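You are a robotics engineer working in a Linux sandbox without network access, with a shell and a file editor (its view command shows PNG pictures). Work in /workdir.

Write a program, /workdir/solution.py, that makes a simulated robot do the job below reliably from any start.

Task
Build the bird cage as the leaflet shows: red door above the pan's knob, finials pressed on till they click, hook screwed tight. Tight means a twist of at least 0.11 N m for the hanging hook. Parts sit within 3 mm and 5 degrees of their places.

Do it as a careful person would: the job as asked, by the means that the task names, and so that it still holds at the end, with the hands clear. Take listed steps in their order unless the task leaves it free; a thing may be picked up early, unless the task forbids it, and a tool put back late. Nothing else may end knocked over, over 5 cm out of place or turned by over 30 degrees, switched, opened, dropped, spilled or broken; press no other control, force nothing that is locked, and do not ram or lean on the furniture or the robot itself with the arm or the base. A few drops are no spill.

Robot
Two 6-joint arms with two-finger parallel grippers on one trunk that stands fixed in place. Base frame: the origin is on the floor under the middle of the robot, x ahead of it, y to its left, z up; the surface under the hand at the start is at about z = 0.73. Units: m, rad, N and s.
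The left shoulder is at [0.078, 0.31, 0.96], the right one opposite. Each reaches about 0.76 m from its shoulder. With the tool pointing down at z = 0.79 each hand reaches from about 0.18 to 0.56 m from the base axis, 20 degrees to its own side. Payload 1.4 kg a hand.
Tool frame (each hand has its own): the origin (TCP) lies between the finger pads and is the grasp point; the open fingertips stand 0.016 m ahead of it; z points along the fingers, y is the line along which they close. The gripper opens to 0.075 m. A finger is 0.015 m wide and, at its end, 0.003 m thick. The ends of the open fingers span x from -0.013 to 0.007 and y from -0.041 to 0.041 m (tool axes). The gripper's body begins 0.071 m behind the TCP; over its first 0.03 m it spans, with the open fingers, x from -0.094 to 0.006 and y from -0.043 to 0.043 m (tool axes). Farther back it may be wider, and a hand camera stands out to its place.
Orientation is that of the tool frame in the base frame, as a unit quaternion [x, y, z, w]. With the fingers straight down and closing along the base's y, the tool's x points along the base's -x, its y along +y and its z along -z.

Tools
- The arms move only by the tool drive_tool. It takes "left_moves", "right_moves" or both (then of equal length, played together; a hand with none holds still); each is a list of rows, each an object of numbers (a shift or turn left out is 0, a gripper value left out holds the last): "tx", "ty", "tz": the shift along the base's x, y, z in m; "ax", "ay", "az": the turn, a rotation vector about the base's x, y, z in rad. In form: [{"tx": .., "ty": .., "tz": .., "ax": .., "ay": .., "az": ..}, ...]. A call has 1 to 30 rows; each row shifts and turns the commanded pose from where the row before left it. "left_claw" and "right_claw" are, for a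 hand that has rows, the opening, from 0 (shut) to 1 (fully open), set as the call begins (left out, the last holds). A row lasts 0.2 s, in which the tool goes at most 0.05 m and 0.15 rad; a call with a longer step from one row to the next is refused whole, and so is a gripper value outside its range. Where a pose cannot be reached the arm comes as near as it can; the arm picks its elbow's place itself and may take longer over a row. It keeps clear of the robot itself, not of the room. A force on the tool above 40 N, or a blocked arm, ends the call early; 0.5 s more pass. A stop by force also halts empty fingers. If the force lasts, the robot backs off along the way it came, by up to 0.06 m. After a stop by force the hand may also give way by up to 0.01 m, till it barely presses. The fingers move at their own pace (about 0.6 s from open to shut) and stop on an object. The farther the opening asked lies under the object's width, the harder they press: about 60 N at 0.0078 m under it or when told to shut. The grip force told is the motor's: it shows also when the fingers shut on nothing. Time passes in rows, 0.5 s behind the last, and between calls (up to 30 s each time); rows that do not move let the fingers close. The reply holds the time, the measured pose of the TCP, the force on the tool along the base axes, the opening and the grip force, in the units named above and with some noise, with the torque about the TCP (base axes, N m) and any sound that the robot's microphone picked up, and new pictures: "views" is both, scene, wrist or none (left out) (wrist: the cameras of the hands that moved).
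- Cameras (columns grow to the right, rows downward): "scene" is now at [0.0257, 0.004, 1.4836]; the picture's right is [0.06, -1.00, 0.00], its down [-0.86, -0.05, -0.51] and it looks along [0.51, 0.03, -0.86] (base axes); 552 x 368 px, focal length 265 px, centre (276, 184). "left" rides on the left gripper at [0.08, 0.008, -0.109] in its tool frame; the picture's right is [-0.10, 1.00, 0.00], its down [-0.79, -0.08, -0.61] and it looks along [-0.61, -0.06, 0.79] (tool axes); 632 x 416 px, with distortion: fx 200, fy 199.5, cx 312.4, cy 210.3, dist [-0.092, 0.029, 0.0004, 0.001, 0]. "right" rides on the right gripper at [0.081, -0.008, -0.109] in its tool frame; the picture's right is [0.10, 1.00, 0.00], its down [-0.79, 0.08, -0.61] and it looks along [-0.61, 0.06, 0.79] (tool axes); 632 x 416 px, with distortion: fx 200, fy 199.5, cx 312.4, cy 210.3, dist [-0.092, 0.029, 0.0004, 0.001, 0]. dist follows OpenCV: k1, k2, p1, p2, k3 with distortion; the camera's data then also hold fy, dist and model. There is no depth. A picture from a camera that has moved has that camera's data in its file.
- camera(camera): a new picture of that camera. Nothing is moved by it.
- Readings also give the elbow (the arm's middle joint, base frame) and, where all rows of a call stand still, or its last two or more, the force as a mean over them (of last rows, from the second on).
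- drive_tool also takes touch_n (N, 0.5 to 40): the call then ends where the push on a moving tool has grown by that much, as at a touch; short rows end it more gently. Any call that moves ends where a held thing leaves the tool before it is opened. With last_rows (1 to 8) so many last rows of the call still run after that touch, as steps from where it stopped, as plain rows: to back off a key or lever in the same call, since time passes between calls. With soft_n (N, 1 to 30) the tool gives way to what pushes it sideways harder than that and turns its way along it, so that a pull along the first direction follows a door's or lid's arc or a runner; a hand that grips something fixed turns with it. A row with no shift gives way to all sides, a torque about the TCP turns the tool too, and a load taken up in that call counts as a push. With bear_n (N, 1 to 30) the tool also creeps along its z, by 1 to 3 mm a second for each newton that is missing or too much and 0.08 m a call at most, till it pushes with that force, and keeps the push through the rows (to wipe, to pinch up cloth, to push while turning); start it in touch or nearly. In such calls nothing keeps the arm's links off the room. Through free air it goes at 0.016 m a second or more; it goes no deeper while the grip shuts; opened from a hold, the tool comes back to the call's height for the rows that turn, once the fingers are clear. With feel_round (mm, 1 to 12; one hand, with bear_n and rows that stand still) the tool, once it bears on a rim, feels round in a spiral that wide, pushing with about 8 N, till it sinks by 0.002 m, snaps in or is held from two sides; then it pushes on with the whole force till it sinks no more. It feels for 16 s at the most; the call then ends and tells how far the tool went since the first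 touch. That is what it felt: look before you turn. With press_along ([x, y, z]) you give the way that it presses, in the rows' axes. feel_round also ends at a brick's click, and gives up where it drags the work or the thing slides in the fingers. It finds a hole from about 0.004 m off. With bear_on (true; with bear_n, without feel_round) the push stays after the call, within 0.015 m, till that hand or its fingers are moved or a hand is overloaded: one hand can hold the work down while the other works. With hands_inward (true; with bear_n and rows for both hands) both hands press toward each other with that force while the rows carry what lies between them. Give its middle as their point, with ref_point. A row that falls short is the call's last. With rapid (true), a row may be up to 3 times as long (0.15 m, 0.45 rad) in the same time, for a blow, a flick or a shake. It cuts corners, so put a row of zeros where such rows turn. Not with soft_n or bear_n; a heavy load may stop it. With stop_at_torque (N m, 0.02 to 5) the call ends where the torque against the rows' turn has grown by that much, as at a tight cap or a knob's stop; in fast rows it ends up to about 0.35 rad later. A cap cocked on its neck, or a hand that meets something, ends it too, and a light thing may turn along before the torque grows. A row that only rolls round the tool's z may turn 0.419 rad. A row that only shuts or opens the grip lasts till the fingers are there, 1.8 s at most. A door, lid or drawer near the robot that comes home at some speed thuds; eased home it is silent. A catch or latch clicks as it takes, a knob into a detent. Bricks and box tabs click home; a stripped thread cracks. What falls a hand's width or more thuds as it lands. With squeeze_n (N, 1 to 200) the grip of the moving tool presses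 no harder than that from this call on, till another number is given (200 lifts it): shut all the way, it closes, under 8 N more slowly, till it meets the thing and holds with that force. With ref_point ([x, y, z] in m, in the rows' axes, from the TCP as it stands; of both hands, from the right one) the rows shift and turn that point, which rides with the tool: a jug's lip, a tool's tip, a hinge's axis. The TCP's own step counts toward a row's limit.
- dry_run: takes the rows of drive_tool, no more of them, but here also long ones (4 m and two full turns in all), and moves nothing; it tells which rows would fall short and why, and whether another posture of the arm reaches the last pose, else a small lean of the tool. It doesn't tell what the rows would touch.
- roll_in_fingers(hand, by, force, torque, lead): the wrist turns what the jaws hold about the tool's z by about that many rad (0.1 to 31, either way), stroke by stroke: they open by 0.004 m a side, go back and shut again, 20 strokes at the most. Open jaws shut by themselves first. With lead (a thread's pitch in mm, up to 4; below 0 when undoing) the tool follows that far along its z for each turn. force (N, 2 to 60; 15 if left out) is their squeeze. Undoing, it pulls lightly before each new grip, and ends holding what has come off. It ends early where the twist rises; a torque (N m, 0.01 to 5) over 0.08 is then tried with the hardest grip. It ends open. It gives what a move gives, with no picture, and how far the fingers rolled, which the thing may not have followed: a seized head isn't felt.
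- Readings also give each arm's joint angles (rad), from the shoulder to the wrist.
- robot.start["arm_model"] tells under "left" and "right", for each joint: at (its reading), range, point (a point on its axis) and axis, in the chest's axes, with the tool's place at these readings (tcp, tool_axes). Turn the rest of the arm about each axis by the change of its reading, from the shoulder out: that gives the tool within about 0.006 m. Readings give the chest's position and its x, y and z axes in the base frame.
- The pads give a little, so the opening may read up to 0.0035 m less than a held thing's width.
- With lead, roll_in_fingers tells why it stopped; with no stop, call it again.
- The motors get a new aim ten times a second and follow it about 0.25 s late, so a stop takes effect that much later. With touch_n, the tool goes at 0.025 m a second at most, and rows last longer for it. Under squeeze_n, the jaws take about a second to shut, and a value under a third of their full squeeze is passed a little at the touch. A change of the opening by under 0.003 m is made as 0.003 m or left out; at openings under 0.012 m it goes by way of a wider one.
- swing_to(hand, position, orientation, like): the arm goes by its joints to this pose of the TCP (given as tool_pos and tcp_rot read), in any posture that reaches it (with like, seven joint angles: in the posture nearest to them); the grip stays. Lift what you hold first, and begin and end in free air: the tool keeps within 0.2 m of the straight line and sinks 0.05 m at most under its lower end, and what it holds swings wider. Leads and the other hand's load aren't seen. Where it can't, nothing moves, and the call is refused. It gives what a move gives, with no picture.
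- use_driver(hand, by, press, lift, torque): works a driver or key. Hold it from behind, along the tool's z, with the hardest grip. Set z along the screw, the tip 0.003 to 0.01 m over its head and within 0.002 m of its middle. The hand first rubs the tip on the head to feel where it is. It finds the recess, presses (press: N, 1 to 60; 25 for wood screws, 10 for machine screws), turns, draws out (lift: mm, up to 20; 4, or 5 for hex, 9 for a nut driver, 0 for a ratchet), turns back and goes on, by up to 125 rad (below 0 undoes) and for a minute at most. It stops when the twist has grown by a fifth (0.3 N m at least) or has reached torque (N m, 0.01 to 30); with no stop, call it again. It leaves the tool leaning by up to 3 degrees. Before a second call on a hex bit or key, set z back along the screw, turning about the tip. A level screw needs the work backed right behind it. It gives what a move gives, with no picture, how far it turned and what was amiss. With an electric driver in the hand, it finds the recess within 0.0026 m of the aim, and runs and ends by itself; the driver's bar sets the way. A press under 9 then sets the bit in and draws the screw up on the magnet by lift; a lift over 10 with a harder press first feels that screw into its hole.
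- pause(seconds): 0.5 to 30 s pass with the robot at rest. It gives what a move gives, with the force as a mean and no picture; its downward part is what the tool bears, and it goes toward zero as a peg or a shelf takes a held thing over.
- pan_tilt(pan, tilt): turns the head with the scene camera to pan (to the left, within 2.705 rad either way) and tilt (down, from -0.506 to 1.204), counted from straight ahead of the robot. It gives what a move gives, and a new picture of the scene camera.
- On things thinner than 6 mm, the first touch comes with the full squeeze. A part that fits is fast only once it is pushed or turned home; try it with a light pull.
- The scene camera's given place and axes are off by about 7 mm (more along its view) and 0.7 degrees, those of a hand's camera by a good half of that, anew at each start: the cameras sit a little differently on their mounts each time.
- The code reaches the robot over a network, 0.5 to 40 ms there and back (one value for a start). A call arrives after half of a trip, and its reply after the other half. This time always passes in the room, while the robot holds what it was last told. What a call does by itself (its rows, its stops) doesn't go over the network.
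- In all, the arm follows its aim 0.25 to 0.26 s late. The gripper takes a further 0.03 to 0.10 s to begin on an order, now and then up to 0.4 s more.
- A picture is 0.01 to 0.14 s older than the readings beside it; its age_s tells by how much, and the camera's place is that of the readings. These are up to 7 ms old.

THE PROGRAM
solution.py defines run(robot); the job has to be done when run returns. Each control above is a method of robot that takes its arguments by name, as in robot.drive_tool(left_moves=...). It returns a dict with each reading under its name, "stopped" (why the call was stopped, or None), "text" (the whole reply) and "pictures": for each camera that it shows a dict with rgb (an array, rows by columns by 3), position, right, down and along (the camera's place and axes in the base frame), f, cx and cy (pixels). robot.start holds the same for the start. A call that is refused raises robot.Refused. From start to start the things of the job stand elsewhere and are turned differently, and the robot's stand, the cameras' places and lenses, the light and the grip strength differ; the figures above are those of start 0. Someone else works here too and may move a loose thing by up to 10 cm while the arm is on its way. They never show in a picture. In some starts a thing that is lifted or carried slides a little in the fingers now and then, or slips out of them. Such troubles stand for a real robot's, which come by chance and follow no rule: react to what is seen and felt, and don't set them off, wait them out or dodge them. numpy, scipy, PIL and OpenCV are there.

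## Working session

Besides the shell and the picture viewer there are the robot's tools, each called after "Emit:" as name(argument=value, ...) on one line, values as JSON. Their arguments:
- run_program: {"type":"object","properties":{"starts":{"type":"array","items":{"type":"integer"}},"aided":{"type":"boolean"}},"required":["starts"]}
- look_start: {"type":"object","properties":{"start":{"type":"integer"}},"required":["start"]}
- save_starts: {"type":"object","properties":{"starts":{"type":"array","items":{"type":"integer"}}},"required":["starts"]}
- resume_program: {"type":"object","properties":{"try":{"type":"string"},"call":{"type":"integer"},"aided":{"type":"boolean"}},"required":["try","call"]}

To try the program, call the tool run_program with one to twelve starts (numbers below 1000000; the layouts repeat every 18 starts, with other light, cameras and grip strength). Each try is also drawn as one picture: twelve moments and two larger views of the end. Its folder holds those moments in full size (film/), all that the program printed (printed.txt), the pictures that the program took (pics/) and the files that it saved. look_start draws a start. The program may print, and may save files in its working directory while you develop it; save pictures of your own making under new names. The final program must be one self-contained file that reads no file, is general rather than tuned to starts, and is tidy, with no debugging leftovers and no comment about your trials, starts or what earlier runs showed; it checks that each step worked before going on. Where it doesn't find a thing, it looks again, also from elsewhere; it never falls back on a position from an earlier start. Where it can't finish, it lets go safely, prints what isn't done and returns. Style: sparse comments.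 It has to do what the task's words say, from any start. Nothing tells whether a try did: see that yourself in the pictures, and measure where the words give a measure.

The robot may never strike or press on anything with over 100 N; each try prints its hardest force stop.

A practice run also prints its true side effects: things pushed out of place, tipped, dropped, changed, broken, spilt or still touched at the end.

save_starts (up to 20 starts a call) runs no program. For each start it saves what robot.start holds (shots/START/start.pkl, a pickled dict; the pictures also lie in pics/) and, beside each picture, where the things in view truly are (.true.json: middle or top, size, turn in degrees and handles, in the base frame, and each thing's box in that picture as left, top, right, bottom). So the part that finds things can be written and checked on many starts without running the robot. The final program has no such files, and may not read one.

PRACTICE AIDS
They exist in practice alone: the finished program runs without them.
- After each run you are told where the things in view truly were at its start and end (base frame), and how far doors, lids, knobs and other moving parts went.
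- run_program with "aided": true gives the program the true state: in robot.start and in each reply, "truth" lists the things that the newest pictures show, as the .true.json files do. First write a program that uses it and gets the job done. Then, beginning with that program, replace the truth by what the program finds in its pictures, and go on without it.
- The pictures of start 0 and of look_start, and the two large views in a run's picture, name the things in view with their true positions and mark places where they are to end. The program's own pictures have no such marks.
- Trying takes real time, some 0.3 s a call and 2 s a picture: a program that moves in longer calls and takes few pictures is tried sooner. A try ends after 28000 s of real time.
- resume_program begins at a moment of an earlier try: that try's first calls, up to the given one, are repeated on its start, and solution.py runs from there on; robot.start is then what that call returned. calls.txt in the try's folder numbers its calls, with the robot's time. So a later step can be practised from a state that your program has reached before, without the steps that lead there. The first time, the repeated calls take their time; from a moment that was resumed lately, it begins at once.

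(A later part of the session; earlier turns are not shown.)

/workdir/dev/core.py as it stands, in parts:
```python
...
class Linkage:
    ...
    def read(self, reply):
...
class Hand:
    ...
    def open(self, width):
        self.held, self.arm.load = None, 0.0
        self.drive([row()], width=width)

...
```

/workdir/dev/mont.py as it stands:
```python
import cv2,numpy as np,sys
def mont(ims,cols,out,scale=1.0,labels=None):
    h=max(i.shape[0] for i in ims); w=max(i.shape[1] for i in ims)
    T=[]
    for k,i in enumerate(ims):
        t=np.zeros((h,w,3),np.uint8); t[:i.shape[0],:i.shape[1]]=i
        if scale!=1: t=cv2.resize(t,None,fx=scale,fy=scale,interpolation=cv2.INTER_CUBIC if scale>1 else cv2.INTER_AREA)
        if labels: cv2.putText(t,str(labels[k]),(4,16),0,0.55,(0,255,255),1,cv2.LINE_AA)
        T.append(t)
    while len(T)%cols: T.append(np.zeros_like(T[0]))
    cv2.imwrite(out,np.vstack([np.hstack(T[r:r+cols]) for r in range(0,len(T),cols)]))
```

```bash
cd /workdir; for s in 36 37 38 39 40 41 42 43 44 45 46 47; do echo "== $s $(grep checkpoint runs/023_start$s/trace.txt | tail -1)"; grep "TROUBLE\|heard\|guess\|find again\|truth" runs/023_start$s/trace.txt | grep -v "snap\|click" | cut -c1-200 | head -14; done
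```

```text
== 36     job.k=k; job.attempt(step); job.k=k+1; checkpoint(job,f'step {k} done')
[288] TROUBLE the short panel slipped out
[290] guess short panel scene 0.0 [0. 0. 0. 0. 0. 0.]
[290] find again short panel scene 0.49 [632.1 212.4 726.9]
[290] truth ['door panel [627, 356, 807] [0.167, 0.006, 0.139]', 'plain long panel [618, 308, 808] [0.167, 0.006, 0.139]', 'short panel [607, 260, 807] [0.127, 0.018, 0.139]', 'short panel [558, 218, 
[292] guess short panel left 0.0 [0. 0. 0. 0. 0. 0.]
[292] find again short panel left 0.76 [553.2 195.7 727.6]
[337] TROUBLE the short panel is not where it was
[339] find again rack scene 0.68 [609.8 322.2 725.6]
[339] truth ['door panel [627, 356, 807] [0.167, 0.006, 0.139]', 'plain long panel [618, 308, 808] [0.167, 0.006, 0.139]', 'short panel [607, 260, 807] [0.127, 0.018, 0.139]', 'short panel [394, 126, 
[347] TROUBLE no clear way for the left hand
[424] TROUBLE the short panel does not go in
[508] TROUBLE the short panel does not go in
== 37 [561] == checkpoint step 22 done real 1222
[81] TROUBLE the base slipped out
[83] find again base scene 0.91 [477.6  78.3 729. ]
[83] truth ['cage base [478, 81, 753] [0.206, 0.166, 0.046]']
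== 38     job.k=k; job.attempt(step); job.k=k+1; checkpoint(job,f'step {k} done')
[25] TROUBLE the base slipped out
[27] find again base scene 0.97 [599.6  42.7 730. ]
[27] truth ['cage base [594, 55, 753] [0.206, 0.166, 0.046]']
[111] TROUBLE the pan does not go into its slot
[161] TROUBLE the pan does not go into its slot
[211] TROUBLE the pan does not go into its slot
== 39     job.k=k; job.attempt(step); job.k=k+1; checkpoint(job,f'step {k} done')
[260] TROUBLE the short panel is not where it was
[262] guess short panel scene 0.17 [-1.9  0.1  0.  -0.4 -0.  -0.1]
[262] find again short panel scene 0.47 [289.4 291.8 726.5]
[262] truth ['door panel [480, 533, 807] [0.167, 0.006, 0.139]', 'plain long panel [492, 483, 807] [0.167, 0.006, 0.139]', 'short panel [502, 438, 807] [0.127, 0.018, 0.139]', 'short panel [345, 312, 
[264] guess short panel left 0.14 [31.4  0.   0.  -0.5  0.  -0. ]
[264] find again short panel left 0.36 [328.4 334.1 725.9]
[267] guess short panel left 0.09 [ 2.1  0.1  0.  -0.8  0.1 -0. ]
[267] find again short panel left 0.31 [320.8 303.2 726. ]
[268] TROUBLE the short panel is nowhere to be seen
[269] guess short panel scene 0.17 [-0.7  0.1  0.  -0.3  0.  -0.1]
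[269] find again short panel scene 0.47 [290.2 289.9 726.5]
[269] truth ['door panel [480, 533, 807] [0.167, 0.006, 0.139]', 'plain long panel [492, 483, 807] [0.167, 0.006, 0.139]', 'short panel [502, 438, 807] [0.127, 0.018, 0.139]', 'short panel [345, 312, 
[271] guess short panel left 0.14 [30.3 -0.   0.  -0.6  0.   0. ]
[271] find again short panel left 0.37 [324.5 335.9 725.9]
== 40 [546] == checkpoint step 22 done real 1225
== 41 [557] == checkpoint step 22 done real 1281
== 42 [578] == checkpoint step 22 done real 1215
== 43 [564] == checkpoint step 22 done real 1223
== 44     job.k=k; job.attempt(step); job.k=k+1; checkpoint(job,f'step {k} done')
[82] TROUBLE the grate slipped out
[84] find again grate scene 0.83 [ 287.8 -261.2  731. ]
[84] truth ['floor grate [296, -259, 739] [0.152, 0.116, 0.018]']
[470] TROUBLE the plain panel does not go in
[471] drive_tool l 23  t 716.9 F [0.1, 0.0, 0.7] w 0.0 heard: thud stopped in row 22 (left hand): the held thing left the tool; the commanded pose is now the measured one
[472] drive_tool r 11  t 719.6 F [0.6, 0.2, -0.4] w 23.5 heard: thud
[473] guess plain panel scene 0.14 [15.8 -0.   0.   0.   0.   0.1]
[473] find again plain panel scene 0.54 [254.3 460.3 728.3]
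[473] truth ['door panel [491, 393, 808] [0.167, 0.006, 0.139]', 'plain long panel [312, 469, 752] [0.167, 0.006, 0.139]', 'short panel [359, -160, 846] [0.127, 0.018, 0.139]', 'short panel [381, 7, 8
[475] guess plain panel left 0.17 [47.1 -0.   0.   0.1  0.   0. ]
[475] find again plain panel left 0.45 [278.1 405.3 728.2]
[478] guess plain panel right 0.12 [-3.1  0.3  0.1 -0.2  0.   0.2]
[478] find again plain panel right 0.37 [336.5 409.9 727.6]
[479] TROUBLE the plain panel is nowhere to be seen
== 45 [569] == checkpoint step 22 done real 1218
== 46     job.k=k; job.attempt(step); job.k=k+1; checkpoint(job,f'step {k} done')
[339] TROUBLE out of reach for the right hand
[341] TROUBLE no clear way for the right hand
[341] TROUBLE no clear way for the right hand
[341] TROUBLE no clear way for the right hand
== 47 [544] == checkpoint step 22 done real 1129
```

```bash
cd /workdir; t(){ awk -v a=$2 -v b=$3 '{n=substr($1,2)+0} n>=a&&n<=b' runs/023_start$1/trace.txt | cut -c1-${4:-200}; }; t 36 278 300; echo; t 39 250 262; echo; t 46 326 341
```

```text
[278] drive_tool l 6  t 408.8 F [0.4, -0.2, -0.3] w 35.2
[279] see left inn 1.0 0.25 base:0.92/109 [ 0.  0. -0. -0. -0. -0.] post:0.80/131 [ 0.1 -0.2 -0.3  0.1 -0.2  0. ]
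[279] seated post [-0.2 -0.3  0.3 -0.1  0.2  0.1] [1.  0.5 0.6 0.2 0.7 0.7]
[279] expect post 131 0.80
[279] == checkpoint step 11 done real 562
[279] fit short panel left 0.25 tilt 35 [-40.   0. 132.] 0.0
[280] drive_tool l 21 {'left_claw': 0.32} t 415.0 F [-2.1, -0.7, -0.4] w 24.2
[281] see left inn 1.3 0.24 rack:0.57/296 [-0.1 -0.1  0.   0.  -0.   0. ] short panel:0.86/103 [ 0. -0. -0. -0.  0. -0.]
[281] expect short panel 103 0.86
[282] drive_tool l 4  t 416.7 F [1.4, 0.6, 0.6] w 24.2
[283] see left inn 0.4 0.08 short panel:0.88/112 [ 0. -0.  0. -0.  0. -0.]
[284] drive_tool l 6  t 418.7 F [0.2, 0.3, 0.0] w 24.2
[285] drive_tool l 1 {'squeeze_n': 200, 'left_claw': 0.0} t 419.6 F [-0.7, -0.6, 0.1] w 5.0
[286] drive_tool l 7  t 421.5 F [-1.8, -0.4, -0.9] w 4.6
[287] see left inn 0.5 0.09 short panel:0.60/83 [-11.1  -4.4  -3.9  -0.9   4.2  -1.9]
[287] relay [400.   0. 861.] -90.00000000000001
[288] drive_tool l 21  t 429.1 F [-1.1, -0.2, 0.0] w 0.0 stopped in row 9 (left hand): the held thing left the tool; the commanded pose is now the measured one
[288] TROUBLE the short panel slipped out
[288] == checkpoint trouble real 592
[289] drive_tool l 18  t 433.4 F [0.3, -1.4, 1.0] w 0.0
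[290] pan_tilt r 0 {'pan': 0.0, 'tilt': 1.05} t 434.4 F [0.9, 0.4, 0.4] w 49.6
[290] see scene inn 1.3 0.08
[290] guess short panel scene 0.0 [0. 0. 0. 0. 0. 0.]
[290] find again short panel scene 0.49 [632.1 212.4 726.9]
[290] truth ['door panel [627, 356, 807] [0.167, 0.006, 0.139]', 'plain long panel [618, 308, 808] [0.167, 0.006, 0.139]', 'short panel [607, 260, 807] [0.127, 0.018, 0.139]', 'short panel [558, 218, 
[291] drive_tool l 16  t 439.0 F [-1.0, 0.2, -0.6] w 0.0
[292] see left inn 1.4 0.23
[292] guess short panel left 0.0 [0. 0. 0. 0. 0. 0.]
[292] find again short panel left 0.76 [553.2 195.7 727.6]
[292] see left inn 0.4 0.05
[293] drive_tool l 16  t 444.2 F [0.4, -0.5, 0.8] w 0.0
[293] fit short panel left 0.25 tilt 35 [-40.   0. 132.] 0.0
[294] drive_tool l 14 {'left_claw': 0.32} t 447.9 F [-0.2, 0.9, 0.0] w 24.0
[295] see left inn 1.3 0.19 short panel:0.89/97 [4.6 5.3 0.8 0.3 0.2 0. ]
[295] expect short panel 97 0.89
[296] drive_tool l 4  t 449.6 F [-0.3, -0.4, -0.1] w 24.0
[297] see left inn 1.2 0.23 short panel:0.83/105 [-1.1 -0.2  0.8 -0.1  0.  -0.1]
[298] drive_tool l 6  t 451.7 F [-0.1, 0.0, -0.2] w 24.0
[299] drive_tool l 1 {'squeeze_n': 200, 'left_claw': 0.0} t 452.6 F [-0.6, 0.0, 1.8] w 5.0
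[300] drive_tool l 7  t 454.5 F [-1.1, 0.1, 0.0] w 5.0

[250] drive_tool l 18  t 425.2 F [0.6, 1.3, -0.2] w 5.1
[251] see left inn 0.8 0.18 short panel:0.83/245 [ 0.1 -0.1 -0.  -0.  -0.  -0. ]
[252] drive_tool l 6  t 427.2 F [0.2, 0.1, -0.8] w 5.1
[253] drive_tool l 4  t 428.6 F [0.3, 0.0, -0.4] w 5.1
[254] drive_tool l 2  t 429.5 F [0.5, -0.6, -0.8] w 5.1
[255] drive_tool l 1 {'left_claw': 0.32} t 430.4 F [0.2, 0.2, -0.2] w 24.0
[256] drive_tool l 6  t 432.2 F [-1.7, 0.5, -1.4] w 24.0
[257] see left inn 0.5 0.06 short panel:0.05/184 [ 0.   0.  -0.1  0.2  0.1 -0.1]
[257] fit short panel left 0.25 tilt 35 [-20.   0. 132.] 180.0
[258] drive_tool l 30 {'left_claw': 0.32} t 439.3 F [0.6, 0.0, 1.0] w 24.0
[259] drive_tool l 3 {'left_claw': 0.32} t 440.4 F [-0.4, 0.6, 0.6] w 24.0
[260] see left inn 1.1 0.41 short panel:0.13/122 [-0.   0.3  0.2 -0.1  0.   0.4]
[260] expect short panel 122 0.13
[260] TROUBLE the short panel is not where it was
[260] == checkpoint trouble real 636
[261] drive_tool l 19  t 445.1 F [-0.3, 1.0, -0.2] w 24.0
[262] pan_tilt r 0 {'pan': 0.0, 'tilt': 1.05} t 446.2 F [0.5, 1.2, 0.3] w 50.6
[262] see scene inn 0.9 0.04
[262] guess short panel scene 0.17 [-1.9  0.1  0.  -0.4 -0.  -0.1]
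[262] find again short panel scene 0.47 [289.4 291.8 726.5]
[262] truth ['door panel [480, 533, 807] [0.167, 0.006, 0.139]', 'plain long panel [492, 483, 807] [0.167, 0.006, 0.139]', 'short panel [502, 438, 807] [0.127, 0.018, 0.139]', 'short panel [345, 312, 

[326] drive_tool r 10  t 479.2 F [-3.5, -0.9, 9.1] w 4.8
[326]    up [-0.4 -8.   8.1] [-1.8  1.7  0.3] [-3.5 -0.9  9.1]
[327] drive_tool r 2  t 480.1 F [-4.2, -0.4, 8.7] w 4.8
[328] see right inn 1.9 0.24 base:0.00/0 [-0. -0.  0.  0. -0.  0.] short panel:0.49/126 [-0.1 -0.  -0.  -0.  -0.   0. ]
[329] see left inn 0.1 0.01 base:0.79/17 [ 0.  0.  0. -0. -0. -0.] short panel:0.45/185 [-8.8  1.3 -1.2  0.3  4.3  0.5]
[329]    seen [-9.  -6.7  4.5] [-1.7  6.   0.8] [-4.2 -0.4  8.7]
[330] drive_tool r 4  t 482.0 F [-1.7, -0.2, 4.7] w 4.8
[331] drive_tool r 4  t 483.3 F [-3.1, -0.6, 7.6] w 4.8
[332] see right inn 2.8 0.33 base:1.00/24 [-0. -0.  0. -0. -0. -0.] short panel:0.51/127 [ 0.  -1.3 -0.4 -0.2 -0.  -0.3]
[333] see left inn 0.2 0.01 base:0.80/17 [-0. -0. -0.  0. -0.  0.] short panel:0.42/185 [-5.5  4.5 -4.6  1.5  1.8  0.8]
[333]    hover [-1.  1.] [ 8.7 -4.1 12.6] [-9.6  1.5  1.2] [-3.1 -0.6  7.6]
[334] drive_tool r 5  t 485.4 F [-0.7, -0.4, 8.3] w 4.8
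[334]    dip [ 4.2 -7.3  9.9] [-11.2  -0.2   0.9] [-0.7 -0.4  8.3]
[335] drive_tool r 2  t 486.4 F [-3.9, -0.6, 8.7] w 4.8
[335]    slid [ 5.3 -4.9  9.4] [-11.1  -0.3   1. ] [-3.9 -0.6  8.7]
[336] drive_tool r 10  t 489.0 F [-3.0, 0.9, 10.2] w 4.8
[336]    up [-2.5 -6.4  4.3] [-1.5  0.7  0.8] [-3.   0.9 10.2]
[337] drive_tool r 2  t 489.9 F [-2.3, -1.0, 6.2] w 4.8
[338] see right inn 3.0 0.32 base:1.00/27 [-0. -0. -0.  0. -0. -0.] short panel:0.50/136 [ 0.2 -3.4 -0.8 -1.  -0.2 -0.9]
[339] see left inn 0.1 0.01 base:0.80/17 [-0. -0. -0.  0. -0.  0.] short panel:0.46/196 [-14.    2.2  -1.6   0.3   5.9   0.7]
[339]    seen [ 7.6 -8.2 10.6] [-2.5  6.2  0.4] [-2.3 -1.   6.2]
[339] TROUBLE out of reach for the right hand
[339] == checkpoint trouble real 706
[340] drive_tool l 21  t 495.2 F [0.2, 0.9, -1.5] w 24.0
[341] drive_tool r 17  t 499.2 F [-0.7, 0.8, 0.3] w 4.8
[341] TROUBLE no clear way for the right hand
[341] == checkpoint trouble real 718
[341] TROUBLE no clear way for the right hand
[341] == checkpoint trouble real 719
[341] TROUBLE no clear way for the right hand
[341] == checkpoint trouble real 719
[341] Traceback (most recent call last):
```

View /workdir/runs/023_start39/film.png

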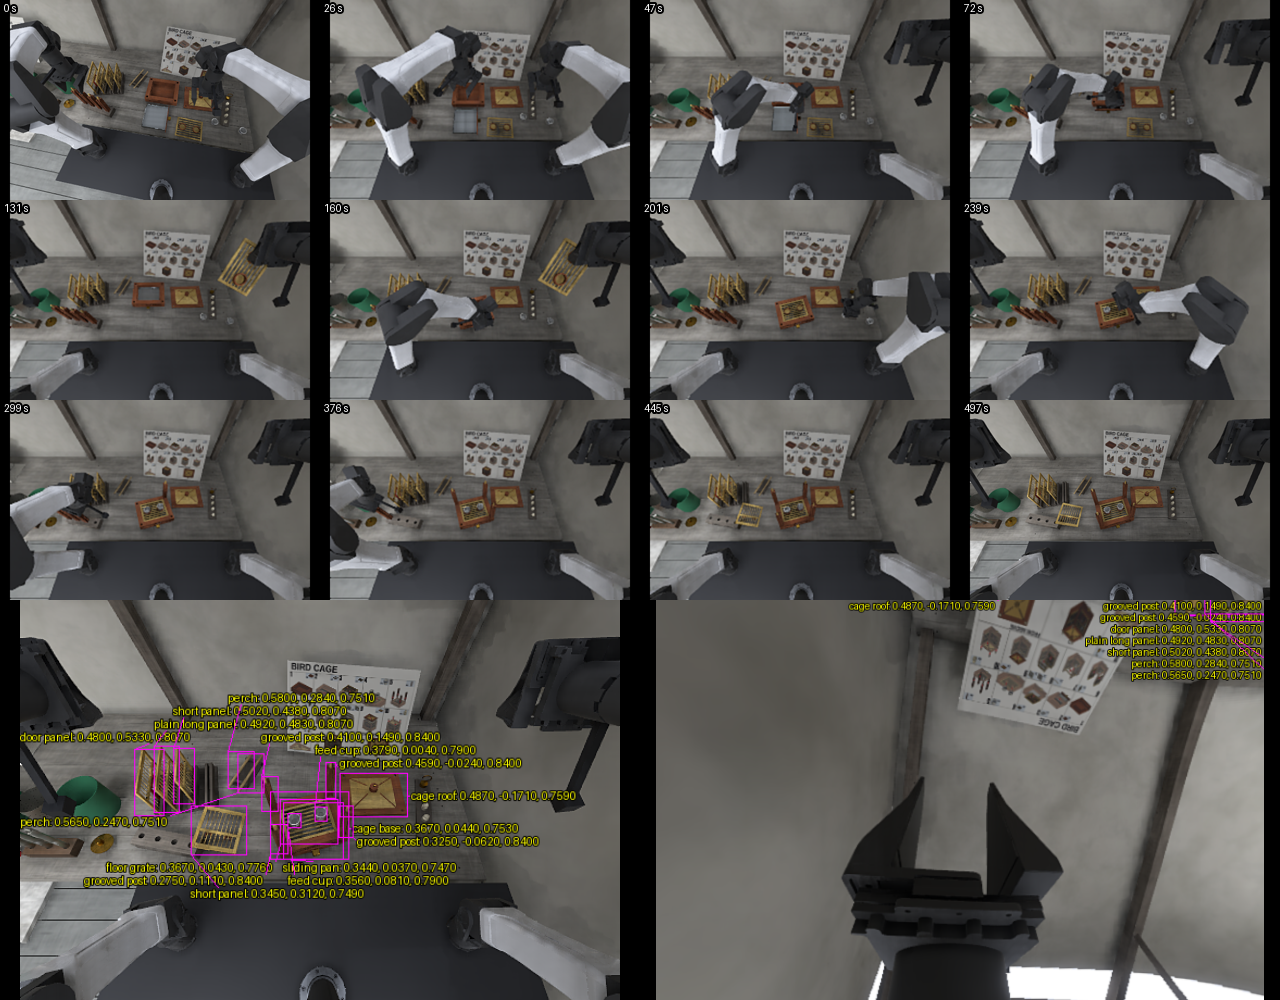

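```bash
cd /workdir; cat > dev/t.sh <<'E'
awk -v a=$2 -v b=$3 '{n=substr($1,2)+0} n>=a&&n<=b' runs/$1/trace.txt | cut -c1-${4:-200}
E
bash dev/t.sh 023_start46 268 326 190
```

```text
[268] see left inn 1.9 0.59 rack:0.59/190 [-0.3  0.2 -0.   0.   0.   0. ] short panel:0.91/99 [-0. -0.  0.  0.  0.  0.]
[268] expect short panel 99 0.91
[269] drive_tool l 4  t 399.8 F [-1.2, -0.7, -0.5] w 24.3
[270] see left inn 0.3 0.09 short panel:0.91/99 [-0. -0.  0. -0.  0. -0.]
[271] drive_tool l 5  t 401.6 F [-0.2, -1.0, 0.2] w 24.3
[272] drive_tool l 1 {'squeeze_n': 200, 'left_claw': 0.0} t 402.6 F [-0.6, -1.5, 1.3] w 5.1
[273] drive_tool l 7  t 404.5 F [0.1, 0.7, -1.3] w 5.1
[274] see left inn 1.0 0.12 short panel:0.58/92 [ 0.2 -1.5  0.5 -0.5 -0.1 -0.1]
[274] relay [350. -60. 861.] -90.00000000000001
[275] drive_tool l 24  t 416.0 F [0.7, -1.5, 0.0] w 5.1
[276] see left inn 1.0 0.21 short panel:0.57/92 [ 0.2 -0.3  0.  -0.1 -0.1 -0.1]
[277] drive_tool r 17 {'right_claw': 0.32} t 420.2 F [-0.5, 0.0, 0.6] w 24.3
[278] see right inn 1.3 0.20 short panel:0.38/143 [-0.3  0.4  0.1  0.1 -0.   0.2]
[278] expect short panel 143 0.38
[279] drive_tool r 3  t 421.6 F [0.0, -0.2, 0.9] w 24.3
[280] see right inn 0.2 0.04 short panel:0.37/111 [-0.3  0.2 -0.1  0.1  0.1  0.1]
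[281] drive_tool r 6  t 423.7 F [-0.1, 0.7, -0.1] w 24.3
[282] drive_tool r 1 {'squeeze_n': 200, 'right_claw': 0.0} t 424.6 F [-0.1, 0.4, -0.3] w 4.8
[283] drive_tool l 1 {'left_claw': 0.32} t 425.5 F [-0.1, 0.9, -0.3] w 24.0
[284] drive_tool l 6  t 427.2 F [-0.3, 0.4, -0.8] w 24.0
[285] drive_tool l 18  t 431.4 F [-0.5, 1.0, -1.3] w 24.0
[286] see right inn 0.1 0.05 short panel:0.44/122 [-8.7 -1.6  0.5  0.2  4.   2.4]
[287] drive_tool r 20  t 436.6 F [0.5, 1.2, 0.7] w 4.8
[288] see right inn 2.9 0.30 base:0.00/0 [-0.1  0.1  0.   0.  -0.   0. ] short panel:0.48/120 [-0.7  0.1 -0.2  0.1 -0.  -0. ]
[289] drive_tool l 21  t 441.8 F [-0.3, 0.1, 0.7] w 24.0
[290] see left inn 0.7 0.16 short panel:0.44/160 [-7.   5.8 -0.7  2.1  2.7 -1.6] base:0.78/15 [ 0.  0.  0.  0. -0. -0.]
[290] == checkpoint hover real 604
[291] drive_tool r 6  t 443.8 F [-0.4, 0.5, 2.4] w 4.8
[292] see right inn 2.1 0.27 base:0.00/0 [ 0.1 -0.   0.   0.  -0.  -0. ] short panel:0.45/128 [ 0.7 -4.4 -1.  -2.2 -0.5 -0.3]
[293] see left inn 0.3 0.02 base:0.78/15 [-0. -0. -0.  0. -0. -0.] short panel:0.35/186 [ 0.5  0.3 -0.1  0.1 -0.2 -0.2]
[293]    hover [-1.  1.] [ 4.4 -5.2 19.1] [-13.2  -0.7  -1. ] [-0.4  0.5  2.4]
[294] drive_tool r 6  t 446.1 F [-2.1, -0.2, 5.7] w 4.8
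[294]    dip [ 4.8 -6.8 18.6] [-12.3   0.4  -0. ] [-2.1 -0.2  5.7]
[295] drive_tool r 2  t 447.0 F [-1.4, 0.1, 5.3] w 4.8
[295]    slid [ 6.4 -4.4 18.1] [-12.1   0.5  -0.3] [-1.4  0.1  5.3]
[296] drive_tool r 10  t 449.6 F [-2.6, -0.7, 5.8] w 4.8
[296]    up [ 6.7 -6.9 17.8] [-2.9  2.4 -0.2] [-2.6 -0.7  5.8]
[297] drive_tool r 2  t 450.5 F [-2.5, -1.8, 5.2] w 4.8
[298] see right inn 1.0 0.17 base:0.00/0 [ 0. -0.  0.  0. -0. -0.] short panel:0.45/128 [-0.1 -0.2 -0.2 -0.1 -0.1  0.1]
[299] see left inn 0.3 0.05 base:0.80/15 [-0. -0.  0.  0. -0.  0.] short panel:0.41/180 [ 0.1  0.1  0.1  0.   0.1 -0. ]
[299]    seen [ 5.8 -7.9 19. ] [-3.   2.4  0. ] [-2.5 -1.8  5.2]
[300] drive_tool r 4  t 452.4 F [-1.5, -0.6, 1.7] w 4.8
[301] drive_tool r 4  t 453.7 F [-0.4, 0.6, 3.1] w 4.8
[302] see right inn 1.2 0.19 base:0.00/0 [ 0. -0.  0.  0. -0. -0.] short panel:0.48/128 [-0.1 -0.2 -0.1 -0.1 -0.   0. ]
[303] see left inn 0.2 0.01 base:0.78/15 [-0. -0.  0. -0. -0.  0.] short panel:0.41/172 [ 0.1  0.1 -0.   0.  -0.  -0. ]
[303]    hover [1. 1.] [-6.  -6.4 13.2] [-11.6   2.6  -0.2] [-0.4  0.6  3.1]
[304] drive_tool r 6  t 456.0 F [-2.3, -0.8, 5.5] w 4.8
[304]    dip [-6.2 -7.6 11.5] [-11.8   3.   -0.1] [-2.3 -0.8  5.5]
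[305] drive_tool r 2  t 456.9 F [-1.1, 0.2, 6.1] w 4.8
[305]    slid [-5.5 -5.5 10.9] [-11.6   3.1  -0.1] [-1.1  0.2  6.1]
[306] drive_tool r 10  t 459.4 F [-2.3, 0.4, 7.4] w 4.8
[306]    up [-6.3 -7.9 10.3] [-2.   2.7 -0.3] [-2.3  0.4  7.4]
[307] drive_tool r 2  t 460.4 F [-1.8, -0.4, 6.5] w 4.8
[308] see right inn 1.6 0.20 base:0.00/0 [ 0. -0.  0.  0. -0. -0.] short panel:0.41/115 [-0.1 -0.1 -0.1 -0.  -0.   0. ]
[309] see left inn 0.2 0.02 base:0.81/15 [-0. -0.  0. -0. -0.  0.] short panel:0.43/181 [-0.1  0.   0.1 -0.   0.1 -0. ]
[309]    seen [-6.7 -8.4 12.1] [-2.2  2.8 -0.2] [-1.8 -0.4  6.5]
[310] drive_tool r 4  t 462.2 F [-0.7, -1.2, 2.4] w 4.8
[311] drive_tool r 4  t 463.6 F [0.9, 0.3, 4.2] w 4.8
[312] see right inn 1.4 0.19 base:0.00/0 [-0. -0.  0.  0.  0. -0.] short panel:0.48/128 [-0.  -0.1 -0.1 -0.  -0.   0. ]
[313] see left inn 0.2 0.03 base:0.82/16 [-0.  0.  0. -0. -0.  0.] short panel:0.39/173 [-0.1  0.   0.  -0.   0.  -0. ]
[313]    hover [-1.  1.] [ 5.2 -4.6 18.1] [-11.2  -0.   -0.4] [0.9 0.3 4.2]
[314] drive_tool r 6  t 465.9 F [-2.3, -0.1, 6.8] w 4.8
[314]    dip [ 5.9 -7.4 17.3] [-12.    0.4  -0. ] [-2.3 -0.1  6.8]
[315] drive_tool r 2  t 466.8 F [-2.4, 0.1, 8.5] w 4.8
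[315]    slid [ 7.2 -5.6 16.9] [-11.9   0.5   0.2] [-2.4  0.1  8.5]
[316] drive_tool r 10  t 469.3 F [-2.8, 0.0, 8.2] w 4.8
[316]    up [ 5.4 -7.8 15.3] [-2.4  2.2 -0.3] [-2.8  0.   8.2]
[317] drive_tool r 2  t 470.2 F [-2.2, -1.1, 6.0] w 4.8
[318] see right inn 2.0 0.23 base:0.00/0 [ 0. -0.  0.  0. -0.  0.] short panel:0.48/127 [-0.1 -0.1 -0.1 -0.  -0.   0. ]
[319] see left inn 0.2 0.01 base:0.82/16 [-0. -0. -0.  0. -0.  0.] short panel:0.38/181 [-0.2 -0.   0.  -0.   0.1 -0. ]
[319]    seen [ 4.8 -8.7 18. ] [-2.6  2.4 -0. ] [-2.2 -1.1  6. ]
[320] drive_tool r 4  t 472.1 F [-2.0, -0.3, 4.9] w 4.8
[321] drive_tool r 5  t 473.6 F [-0.8, -0.3, 6.1] w 4.8
[322] see right inn 1.1 0.17 base:0.00/0 [ 0. -0.  0.  0.  0. -0.] short panel:0.50/125 [-0. -0. -0. -0. -0.  0.]
[323] see left inn 0.2 0.01 base:0.80/17 [-0.  0.  0. -0. -0.  0.] short panel:0.40/172 [-0.1 -0.   0.  -0.   0.1 -0. ]
[323]    hover [1. 1.] [-5.2 -6.5 12.4] [-11.4   2.2   0. ] [-0.8 -0.3  6.1]
[324] drive_tool r 5  t 475.7 F [-2.4, -0.4, 7.4] w 4.8
[324]    dip [-5.5 -8.5 10.2] [-11.7   3.    0. ] [-2.4 -0.4  7.4]
[325] drive_tool r 2  t 476.6 F [-2.4, -0.9, 7.8] w 4.8
[325]    slid [-3.9 -6.1  9.1] [-11.5   2.9   0.2] [-2.4 -0.9  7.8]
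[326] drive_tool r 10  t 479.2 F [-3.5, -0.9, 9.1] w 4.8
[326]    up [-0.4 -8.   8.1] [-1.8  1.7  0.3] [-3.5 -0.9  9.1]
```

```bash
cd /workdir; cat dev/ov.py; python3 dev/ov.py 023_start46 "[309,311,312,313,318,319]" 2 0.7
```

```text
import sys,glob,cv2; sys.path.insert(0,'/workdir/dev')
from mont import mont
d=sorted(glob.glob(f'/workdir/runs/{sys.argv[1]}*'))[0]; idx=eval(sys.argv[2]); cols=int(sys.argv[3]); sc=float(sys.argv[4]); c=eval(sys.argv[5]) if len(sys.argv)>5 else (0,900,0,1300)
idx=[i for i in idx if glob.glob(f'{d}/ov/{i}.jpg')]
mont([cv2.imread(f'{d}/ov/{i}.jpg')[c[0]:c[1],c[2]:c[3]] for i in idx],cols,'/workdir/v/a.png',sc,idx)
```

```bash
cd /workdir; python3 dev/ov.py 023_start46 "[268,274,278,290]" 2 0.75
```

```text
(no output)
```

View /workdir/v/a.png

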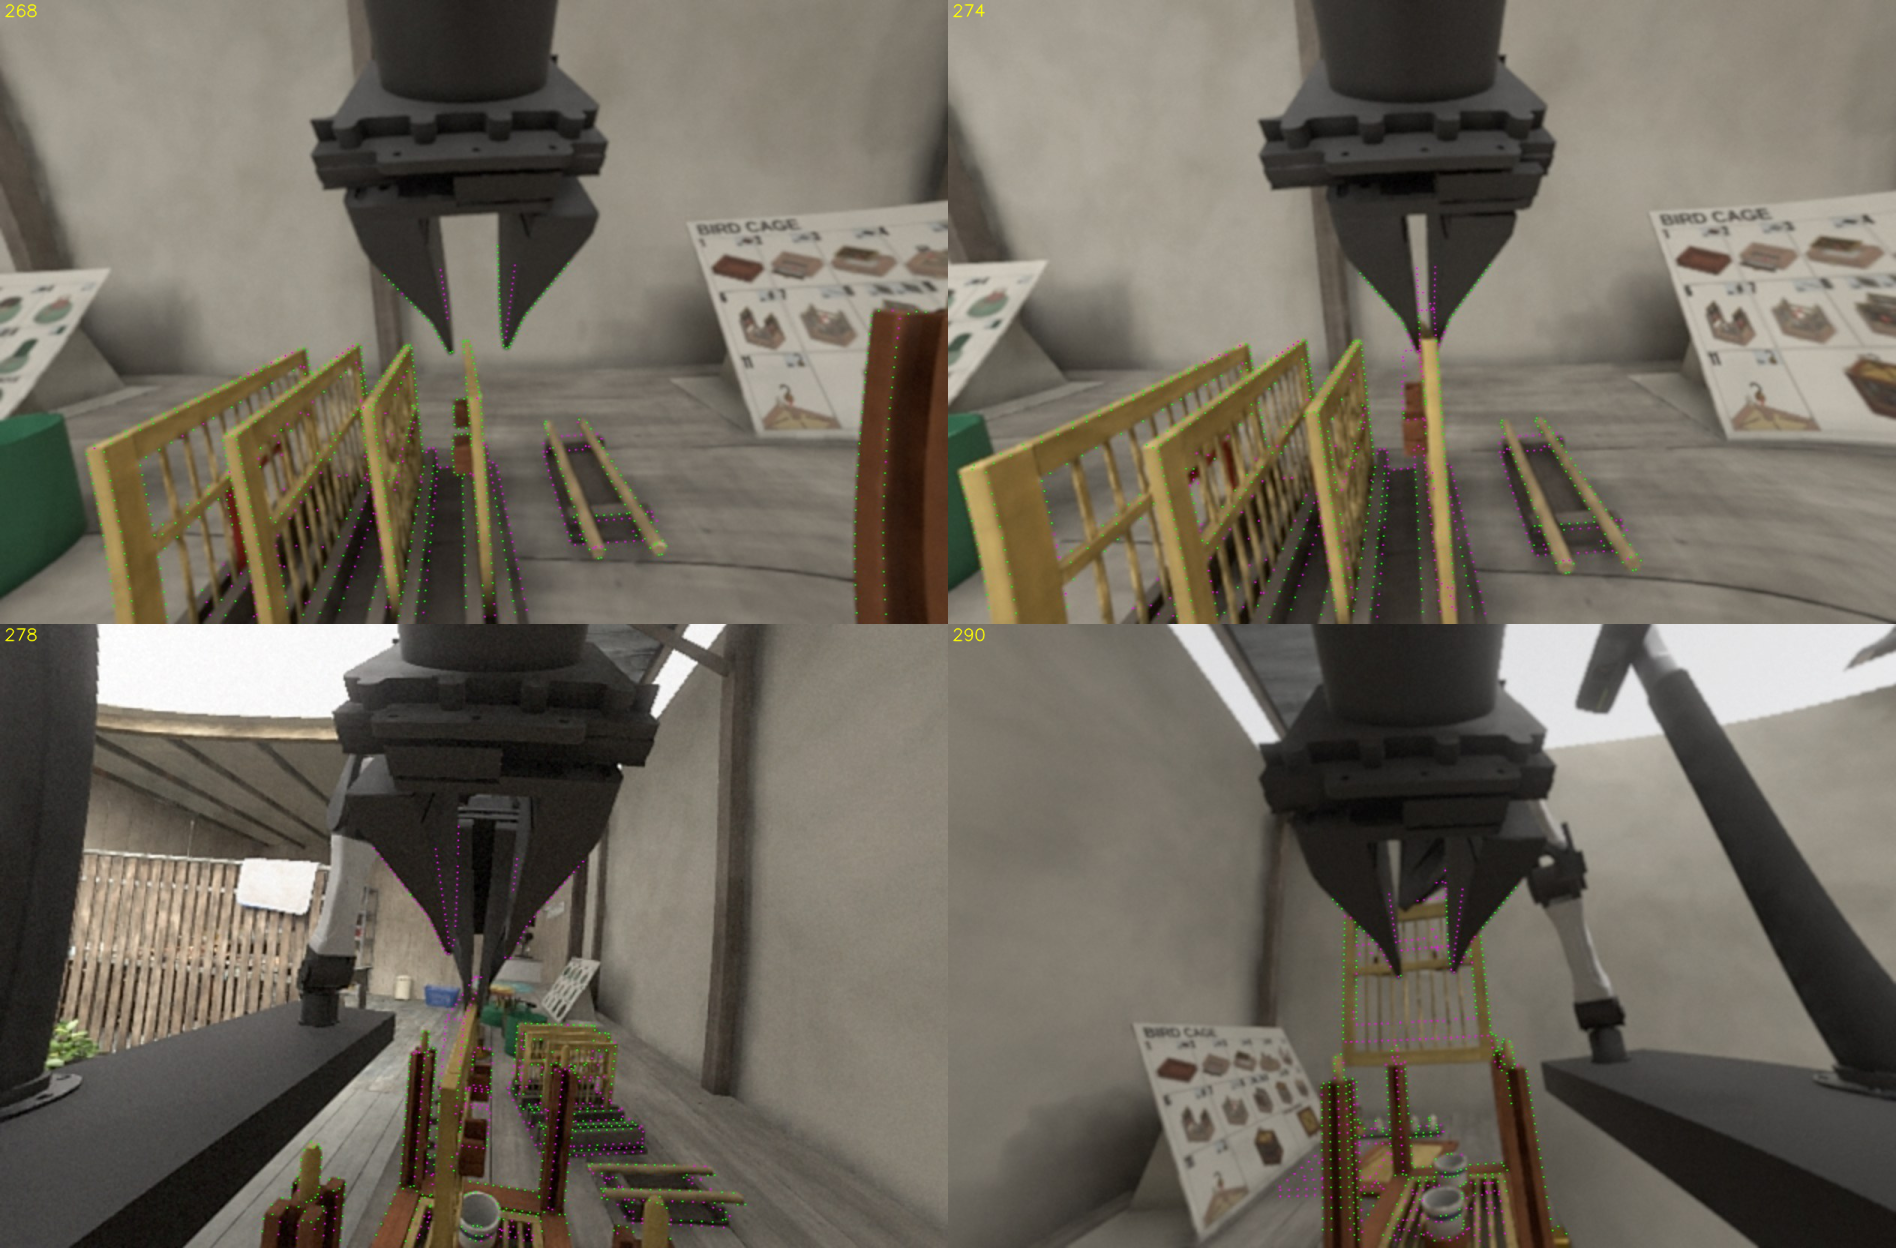

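```bash
cd /workdir; cat dev/x8.py | head -30; python3 - <<'E'
import re,glob,numpy as np
for f in sorted(glob.glob('/workdir/runs/02[23]_*/trace.txt')):
    L=open(f).read().split('\n'); held=False; out=[]
    for l in L:
        if "_claw': 0.0" in l and 'squeeze' in l: held=True
        elif '_claw' in l or 'TROUBLE' in l: held=False
        if ' see ' in l:
            for m in re.finditer(r'([a-z][a-z ]+):(\d\.\d\d)/(\d+) \[([^\]]*)\]',l):
                v=np.array(m[4].split(),float); name=m[1].strip()
                if held and name not in('base',) and (np.abs(v[:3]).max()>3.5 or np.abs(v[3:5]).max()>3 or (float(m[2])<.55 and int(m[3])>20)): out.append(f"{l.split()[0]}{name}:{m[2]}/{m[3]} {np.round(v).astype(int).tolist()}")
    print(f.split('/')[-2],len(out),*out[:7],sep='\n   ')
E
```

```text
import sys; sys.path.insert(0,'/workdir/dev')
from dry import *
def loadpic(run,n):
    w,cam,data,watch=Load.loads(pickle.load(open(f'/workdir/runs/{run}/ov/{n}.pkl','rb'))); return w,Picture(cam,data),watch
def tint(w,pic,thing):
    mesh=thing.kind.mesh; view=inv(w.camera_pose(pic))
    marks=mesh.quads[np.isin(mesh.stuff,(RED,WOOD))]
    if not len(marks): return 0,0
    P=apply(view@thing.pose,marks.reshape(-1,3)); xy=P[:,:2]/np.maximum(P[:,2:],.01); low,high=np.clip((xy.min(0),xy.max(0)),-1.6,1.6)
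    xy=np.stack(np.meshgrid(*(np.arange(a,b,1.5/pic.f[0]) for a,b in zip(low,high))),-1).reshape(-1,2)
    _,body,stuff,_=cast(xy,w.bodies(pic)); uv=pic.bend(xy); k=(body==w.things.index(thing))&np.isin(stuff,(RED,WOOD))&pic.inside(uv)
    if not k.any(): return 0,0
    l=likeness(tones(pic.sample(uv[k])),stuff[k]); return k.sum(),l.mean()
if __name__=='__main__':
  for run in sys.argv[1].split():
    print(run)
    for f in sorted(int(os.path.basename(f)[:-4]) for f in glob.glob(f'/workdir/runs/{run}/ov/*.pkl')):
        w,pic,watch=loadpic(run,f)
        if not(f<23 or any(t.kind is RACK for t in watch)): continue
        L=[t for t in w.of_kind(LONG,DOOR) if not t.seated]
        if not L: continue
        _see=harness._see; _see(w,pic,watch); out=[]
        for t in L:
            for u in L: u.kind=LONG
            t.kind=DOOR; out.append('%4d %.2f'%tint(w,pic,t))
        for t in w.of_kind(SHORT):
            if t.seated: continue
            a=tint(w,pic,t); t.local=t.local@at(0,0,0,180); out.append('   %4d %.2f/%4d %.2f'%(a+tint(w,pic,t))); t.local=t.local@at(0,0,0,180)
        print(f,pic.camera,*out)
022_start18
   22
   [133]cup:0.53/62 [0, 0, 0, 0, 0, 0]
   [138]cup:0.51/49 [0, 0, 0, 0, 0, 0]
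   [140]cup:0.51/48 [0, 0, 0, 0, 0, 0]
   [307]short panel:0.40/140 [0, 0, 0, 0, 0, 0]
   [351]perch:0.53/32 [0, 0, 0, 0, 0, 0]
   [448]finial:0.39/30 [0, 0, 0, 0, 0, 0]
   [450]finial:0.50/28 [0, 0, 0, 0, 0, 0]
022_start19
   23
   [147]post:0.52/149 [0, 1, 0, 0, 0, 0]
   [170]post:0.50/149 [0, 1, 0, 0, 0, 0]
   [300]short panel:0.46/146 [0, 0, 0, 0, 0, 0]
   [404]door panel:0.54/203 [0, 0, 0, 0, 0, 0]
   [439]finial:0.52/29 [0, 0, 0, 0, 0, 0]
   [441]finial:0.23/31 [0, 0, 0, 0, 0, 0]
   [443]finial:0.30/31 [0, 0, 0, 0, 0, 0]
022_start20
   31
   [67]pan:0.51/130 [0, 0, 0, 0, 0, 0]
   [195]cup:0.48/69 [0, 0, 0, 0, 0, 0]
   [197]cup:0.54/67 [0, 0, 0, 0, 0, 0]
   [199]cup:0.54/68 [0, 0, 0, 0, 0, 0]
   [204]cup:0.43/56 [0, 0, 0, 0, 0, 0]
   [207]cup:0.36/66 [0, 0, 0, 0, 0, 0]
   [212]cup:0.43/51 [0, 0, 0, 0, 0, 0]
022_start21
   13
   [109]cup:0.49/70 [0, 0, 0, 0, 0, 0]
   [328]short panel:0.46/123 [0, 0, 0, 0, 0, 0]
   [372]perch:0.52/45 [0, 0, 0, 0, 0, 0]
   [480]finial:0.24/35 [0, 0, 0, 0, 0, 0]
   [482]finial:0.28/31 [0, 0, 0, 0, 0, 0]
   [484]finial:0.39/30 [0, 0, 0, 0, 0, 0]
   [487]finial:0.37/29 [0, 0, 0, 0, 0, 0]
023_start36
   12
   [152]cup:0.40/52 [0, 0, 0, 0, 0, 0]
   [154]cup:0.35/52 [0, 0, 0, 0, 0, 0]
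   [156]cup:0.40/52 [0, 0, 0, 0, 0, 0]
   [159]cup:0.51/66 [0, 0, 0, 0, 0, 0]
   [164]cup:0.42/51 [0, 0, 0, 0, 0, 0]
   [166]cup:0.31/53 [0, 0, 0, 0, 0, 0]
   [168]cup:0.30/52 [0, 0, 0, 0, 0, 0]
023_start37
   17
   [154]cup:0.53/84 [0, 0, 0, 0, 0, 0]
   [330]short panel:0.42/139 [0, 0, 0, 0, 0, 0]
   [469]finial:0.51/23 [0, 0, 0, 0, 0, 0]
   [471]finial:0.23/31 [0, 0, 0, 0, 0, 0]
   [473]finial:0.28/30 [0, 0, 0, 0, 0, 0]
   [476]finial:0.25/31 [0, 0, 0, 0, 0, 0]
   [478]finial:0.24/30 [0, 0, 0, 0, 0, 0]
023_start38
   0
023_start39
   3
   [113]cup:0.43/66 [0, 0, 0, 0, 0, 0]
   [118]cup:0.47/51 [0, 0, 0, 0, 0, 0]
   [120]cup:0.47/51 [0, 0, 0, 0, 0, 0]
023_start40
   19
   [317]short panel:0.46/149 [0, 0, 0, 0, 0, 0]
   [458]finial:0.27/33 [0, 0, 0, 0, 0, 0]
   [460]finial:0.22/31 [0, 0, 0, 0, 0, 0]
   [463]finial:0.23/28 [0, 0, 0, 0, 0, 0]
   [465]finial:0.25/33 [0, 0, 0, 0, 0, 0]
   [480]finial:0.10/31 [0, 0, 0, 0, 0, 0]
   [482]finial:0.12/32 [0, 0, 0, 0, 0, 0]
023_start41
   25
   [304]short panel:0.35/125 [0, 0, 0, 0, 0, 0]
   [446]finial:0.47/34 [1, -1, 1, 0, 0, 0]
   [448]finial:0.04/34 [0, 0, 0, 0, 0, 0]
   [450]finial:0.09/33 [0, 0, 0, 0, 0, 0]
   [453]finial:0.06/31 [0, 0, 0, 0, 0, 0]
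   [455]finial:0.06/34 [0, 0, 0, 0, 0, 0]
   [472]finial:0.22/35 [0, 0, 0, 0, 0, 0]
023_start42
   27
   [93]grate:0.52/1124 [0, 0, 0, 0, 0, 0]
   [95]grate:0.52/1127 [0, 0, 0, 0, 0, 0]
   [338]short panel:0.44/140 [0, 0, 0, 0, 0, 0]
   [362]perch:0.53/23 [0, 0, 0, 0, 0, 0]
   [430]door panel:0.76/135 [-6, 0, -3, 0, 2, 0]
   [433]door panel:0.72/148 [-5, 1, -2, 0, 2, 0]
   [439]door panel:0.80/203 [-21, 1, -4, 0, 9, 0]
023_start43
   22
   [93]grate:0.54/544 [0, 0, 0, 0, 0, 0]
   [96]grate:0.49/572 [0, 0, 0, 0, 0, 0]
   [332]short panel:0.34/128 [0, 0, 0, 0, 0, 0]
   [354]perch:0.53/21 [0, 0, 0, 0, 0, 0]
   [378]perch:0.54/26 [0, 0, 0, 0, 0, 0]
   [473]finial:0.44/26 [0, 0, 0, 0, 0, 0]
   [475]finial:0.25/26 [0, 0, 0, 0, 0, 0]
023_start44
   3
   [148]cup:0.48/50 [0, 0, 0, 0, 0, 0]
   [150]cup:0.48/48 [0, 0, 0, 0, 0, 0]
   [313]short panel:0.51/154 [0, 0, 0, 0, 0, 0]
023_start45
   15
   [338]short panel:0.38/152 [0, 0, 0, 0, 0, 0]
   [442]door panel:0.54/183 [0, 0, 0, 0, 0, 0]
   [477]finial:0.46/22 [0, 0, 0, 0, 0, 0]
   [481]finial:0.34/22 [0, 0, 0, 0, 0, 0]
   [484]finial:0.31/23 [0, 0, 0, 0, 0, 0]
   [486]finial:0.27/22 [0, 0, 0, 0, 0, 0]
   [502]finial:0.29/31 [0, 0, 0, 0, 0, 0]
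023_start46
   9
   [165]post:0.49/139 [0, 1, 0, 0, 0, 0]
   [188]post:0.51/148 [0, 0, 0, 0, 0, 0]
   [211]post:0.53/145 [1, 1, 0, 0, 0, 0]
   [213]post:0.53/158 [-1, 0, 0, 0, 0, 0]
   [215]post:0.51/158 [0, 0, 0, 0, 0, 0]
   [223]post:0.49/169 [0, 0, 0, 0, 0, 0]
   [231]post:0.54/150 [0, 0, 0, 0, 0, 0]
023_start47
   24
   [146]cup:0.33/42 [0, 0, 0, 0, 0, 0]
   [148]cup:0.28/41 [0, 0, 0, 0, 0, 0]
   [313]short panel:0.43/121 [0, 0, 0, 0, 0, 0]
   [337]perch:0.52/48 [0, 0, 0, 0, 0, 0]
   [357]perch:0.46/83 [0, 0, 0, 0, 0, 0]
   [359]perch:0.53/89 [0, 0, 0, 0, 0, 0]
   [452]finial:0.47/25 [0, 0, 0, 0, 0, 0]
```

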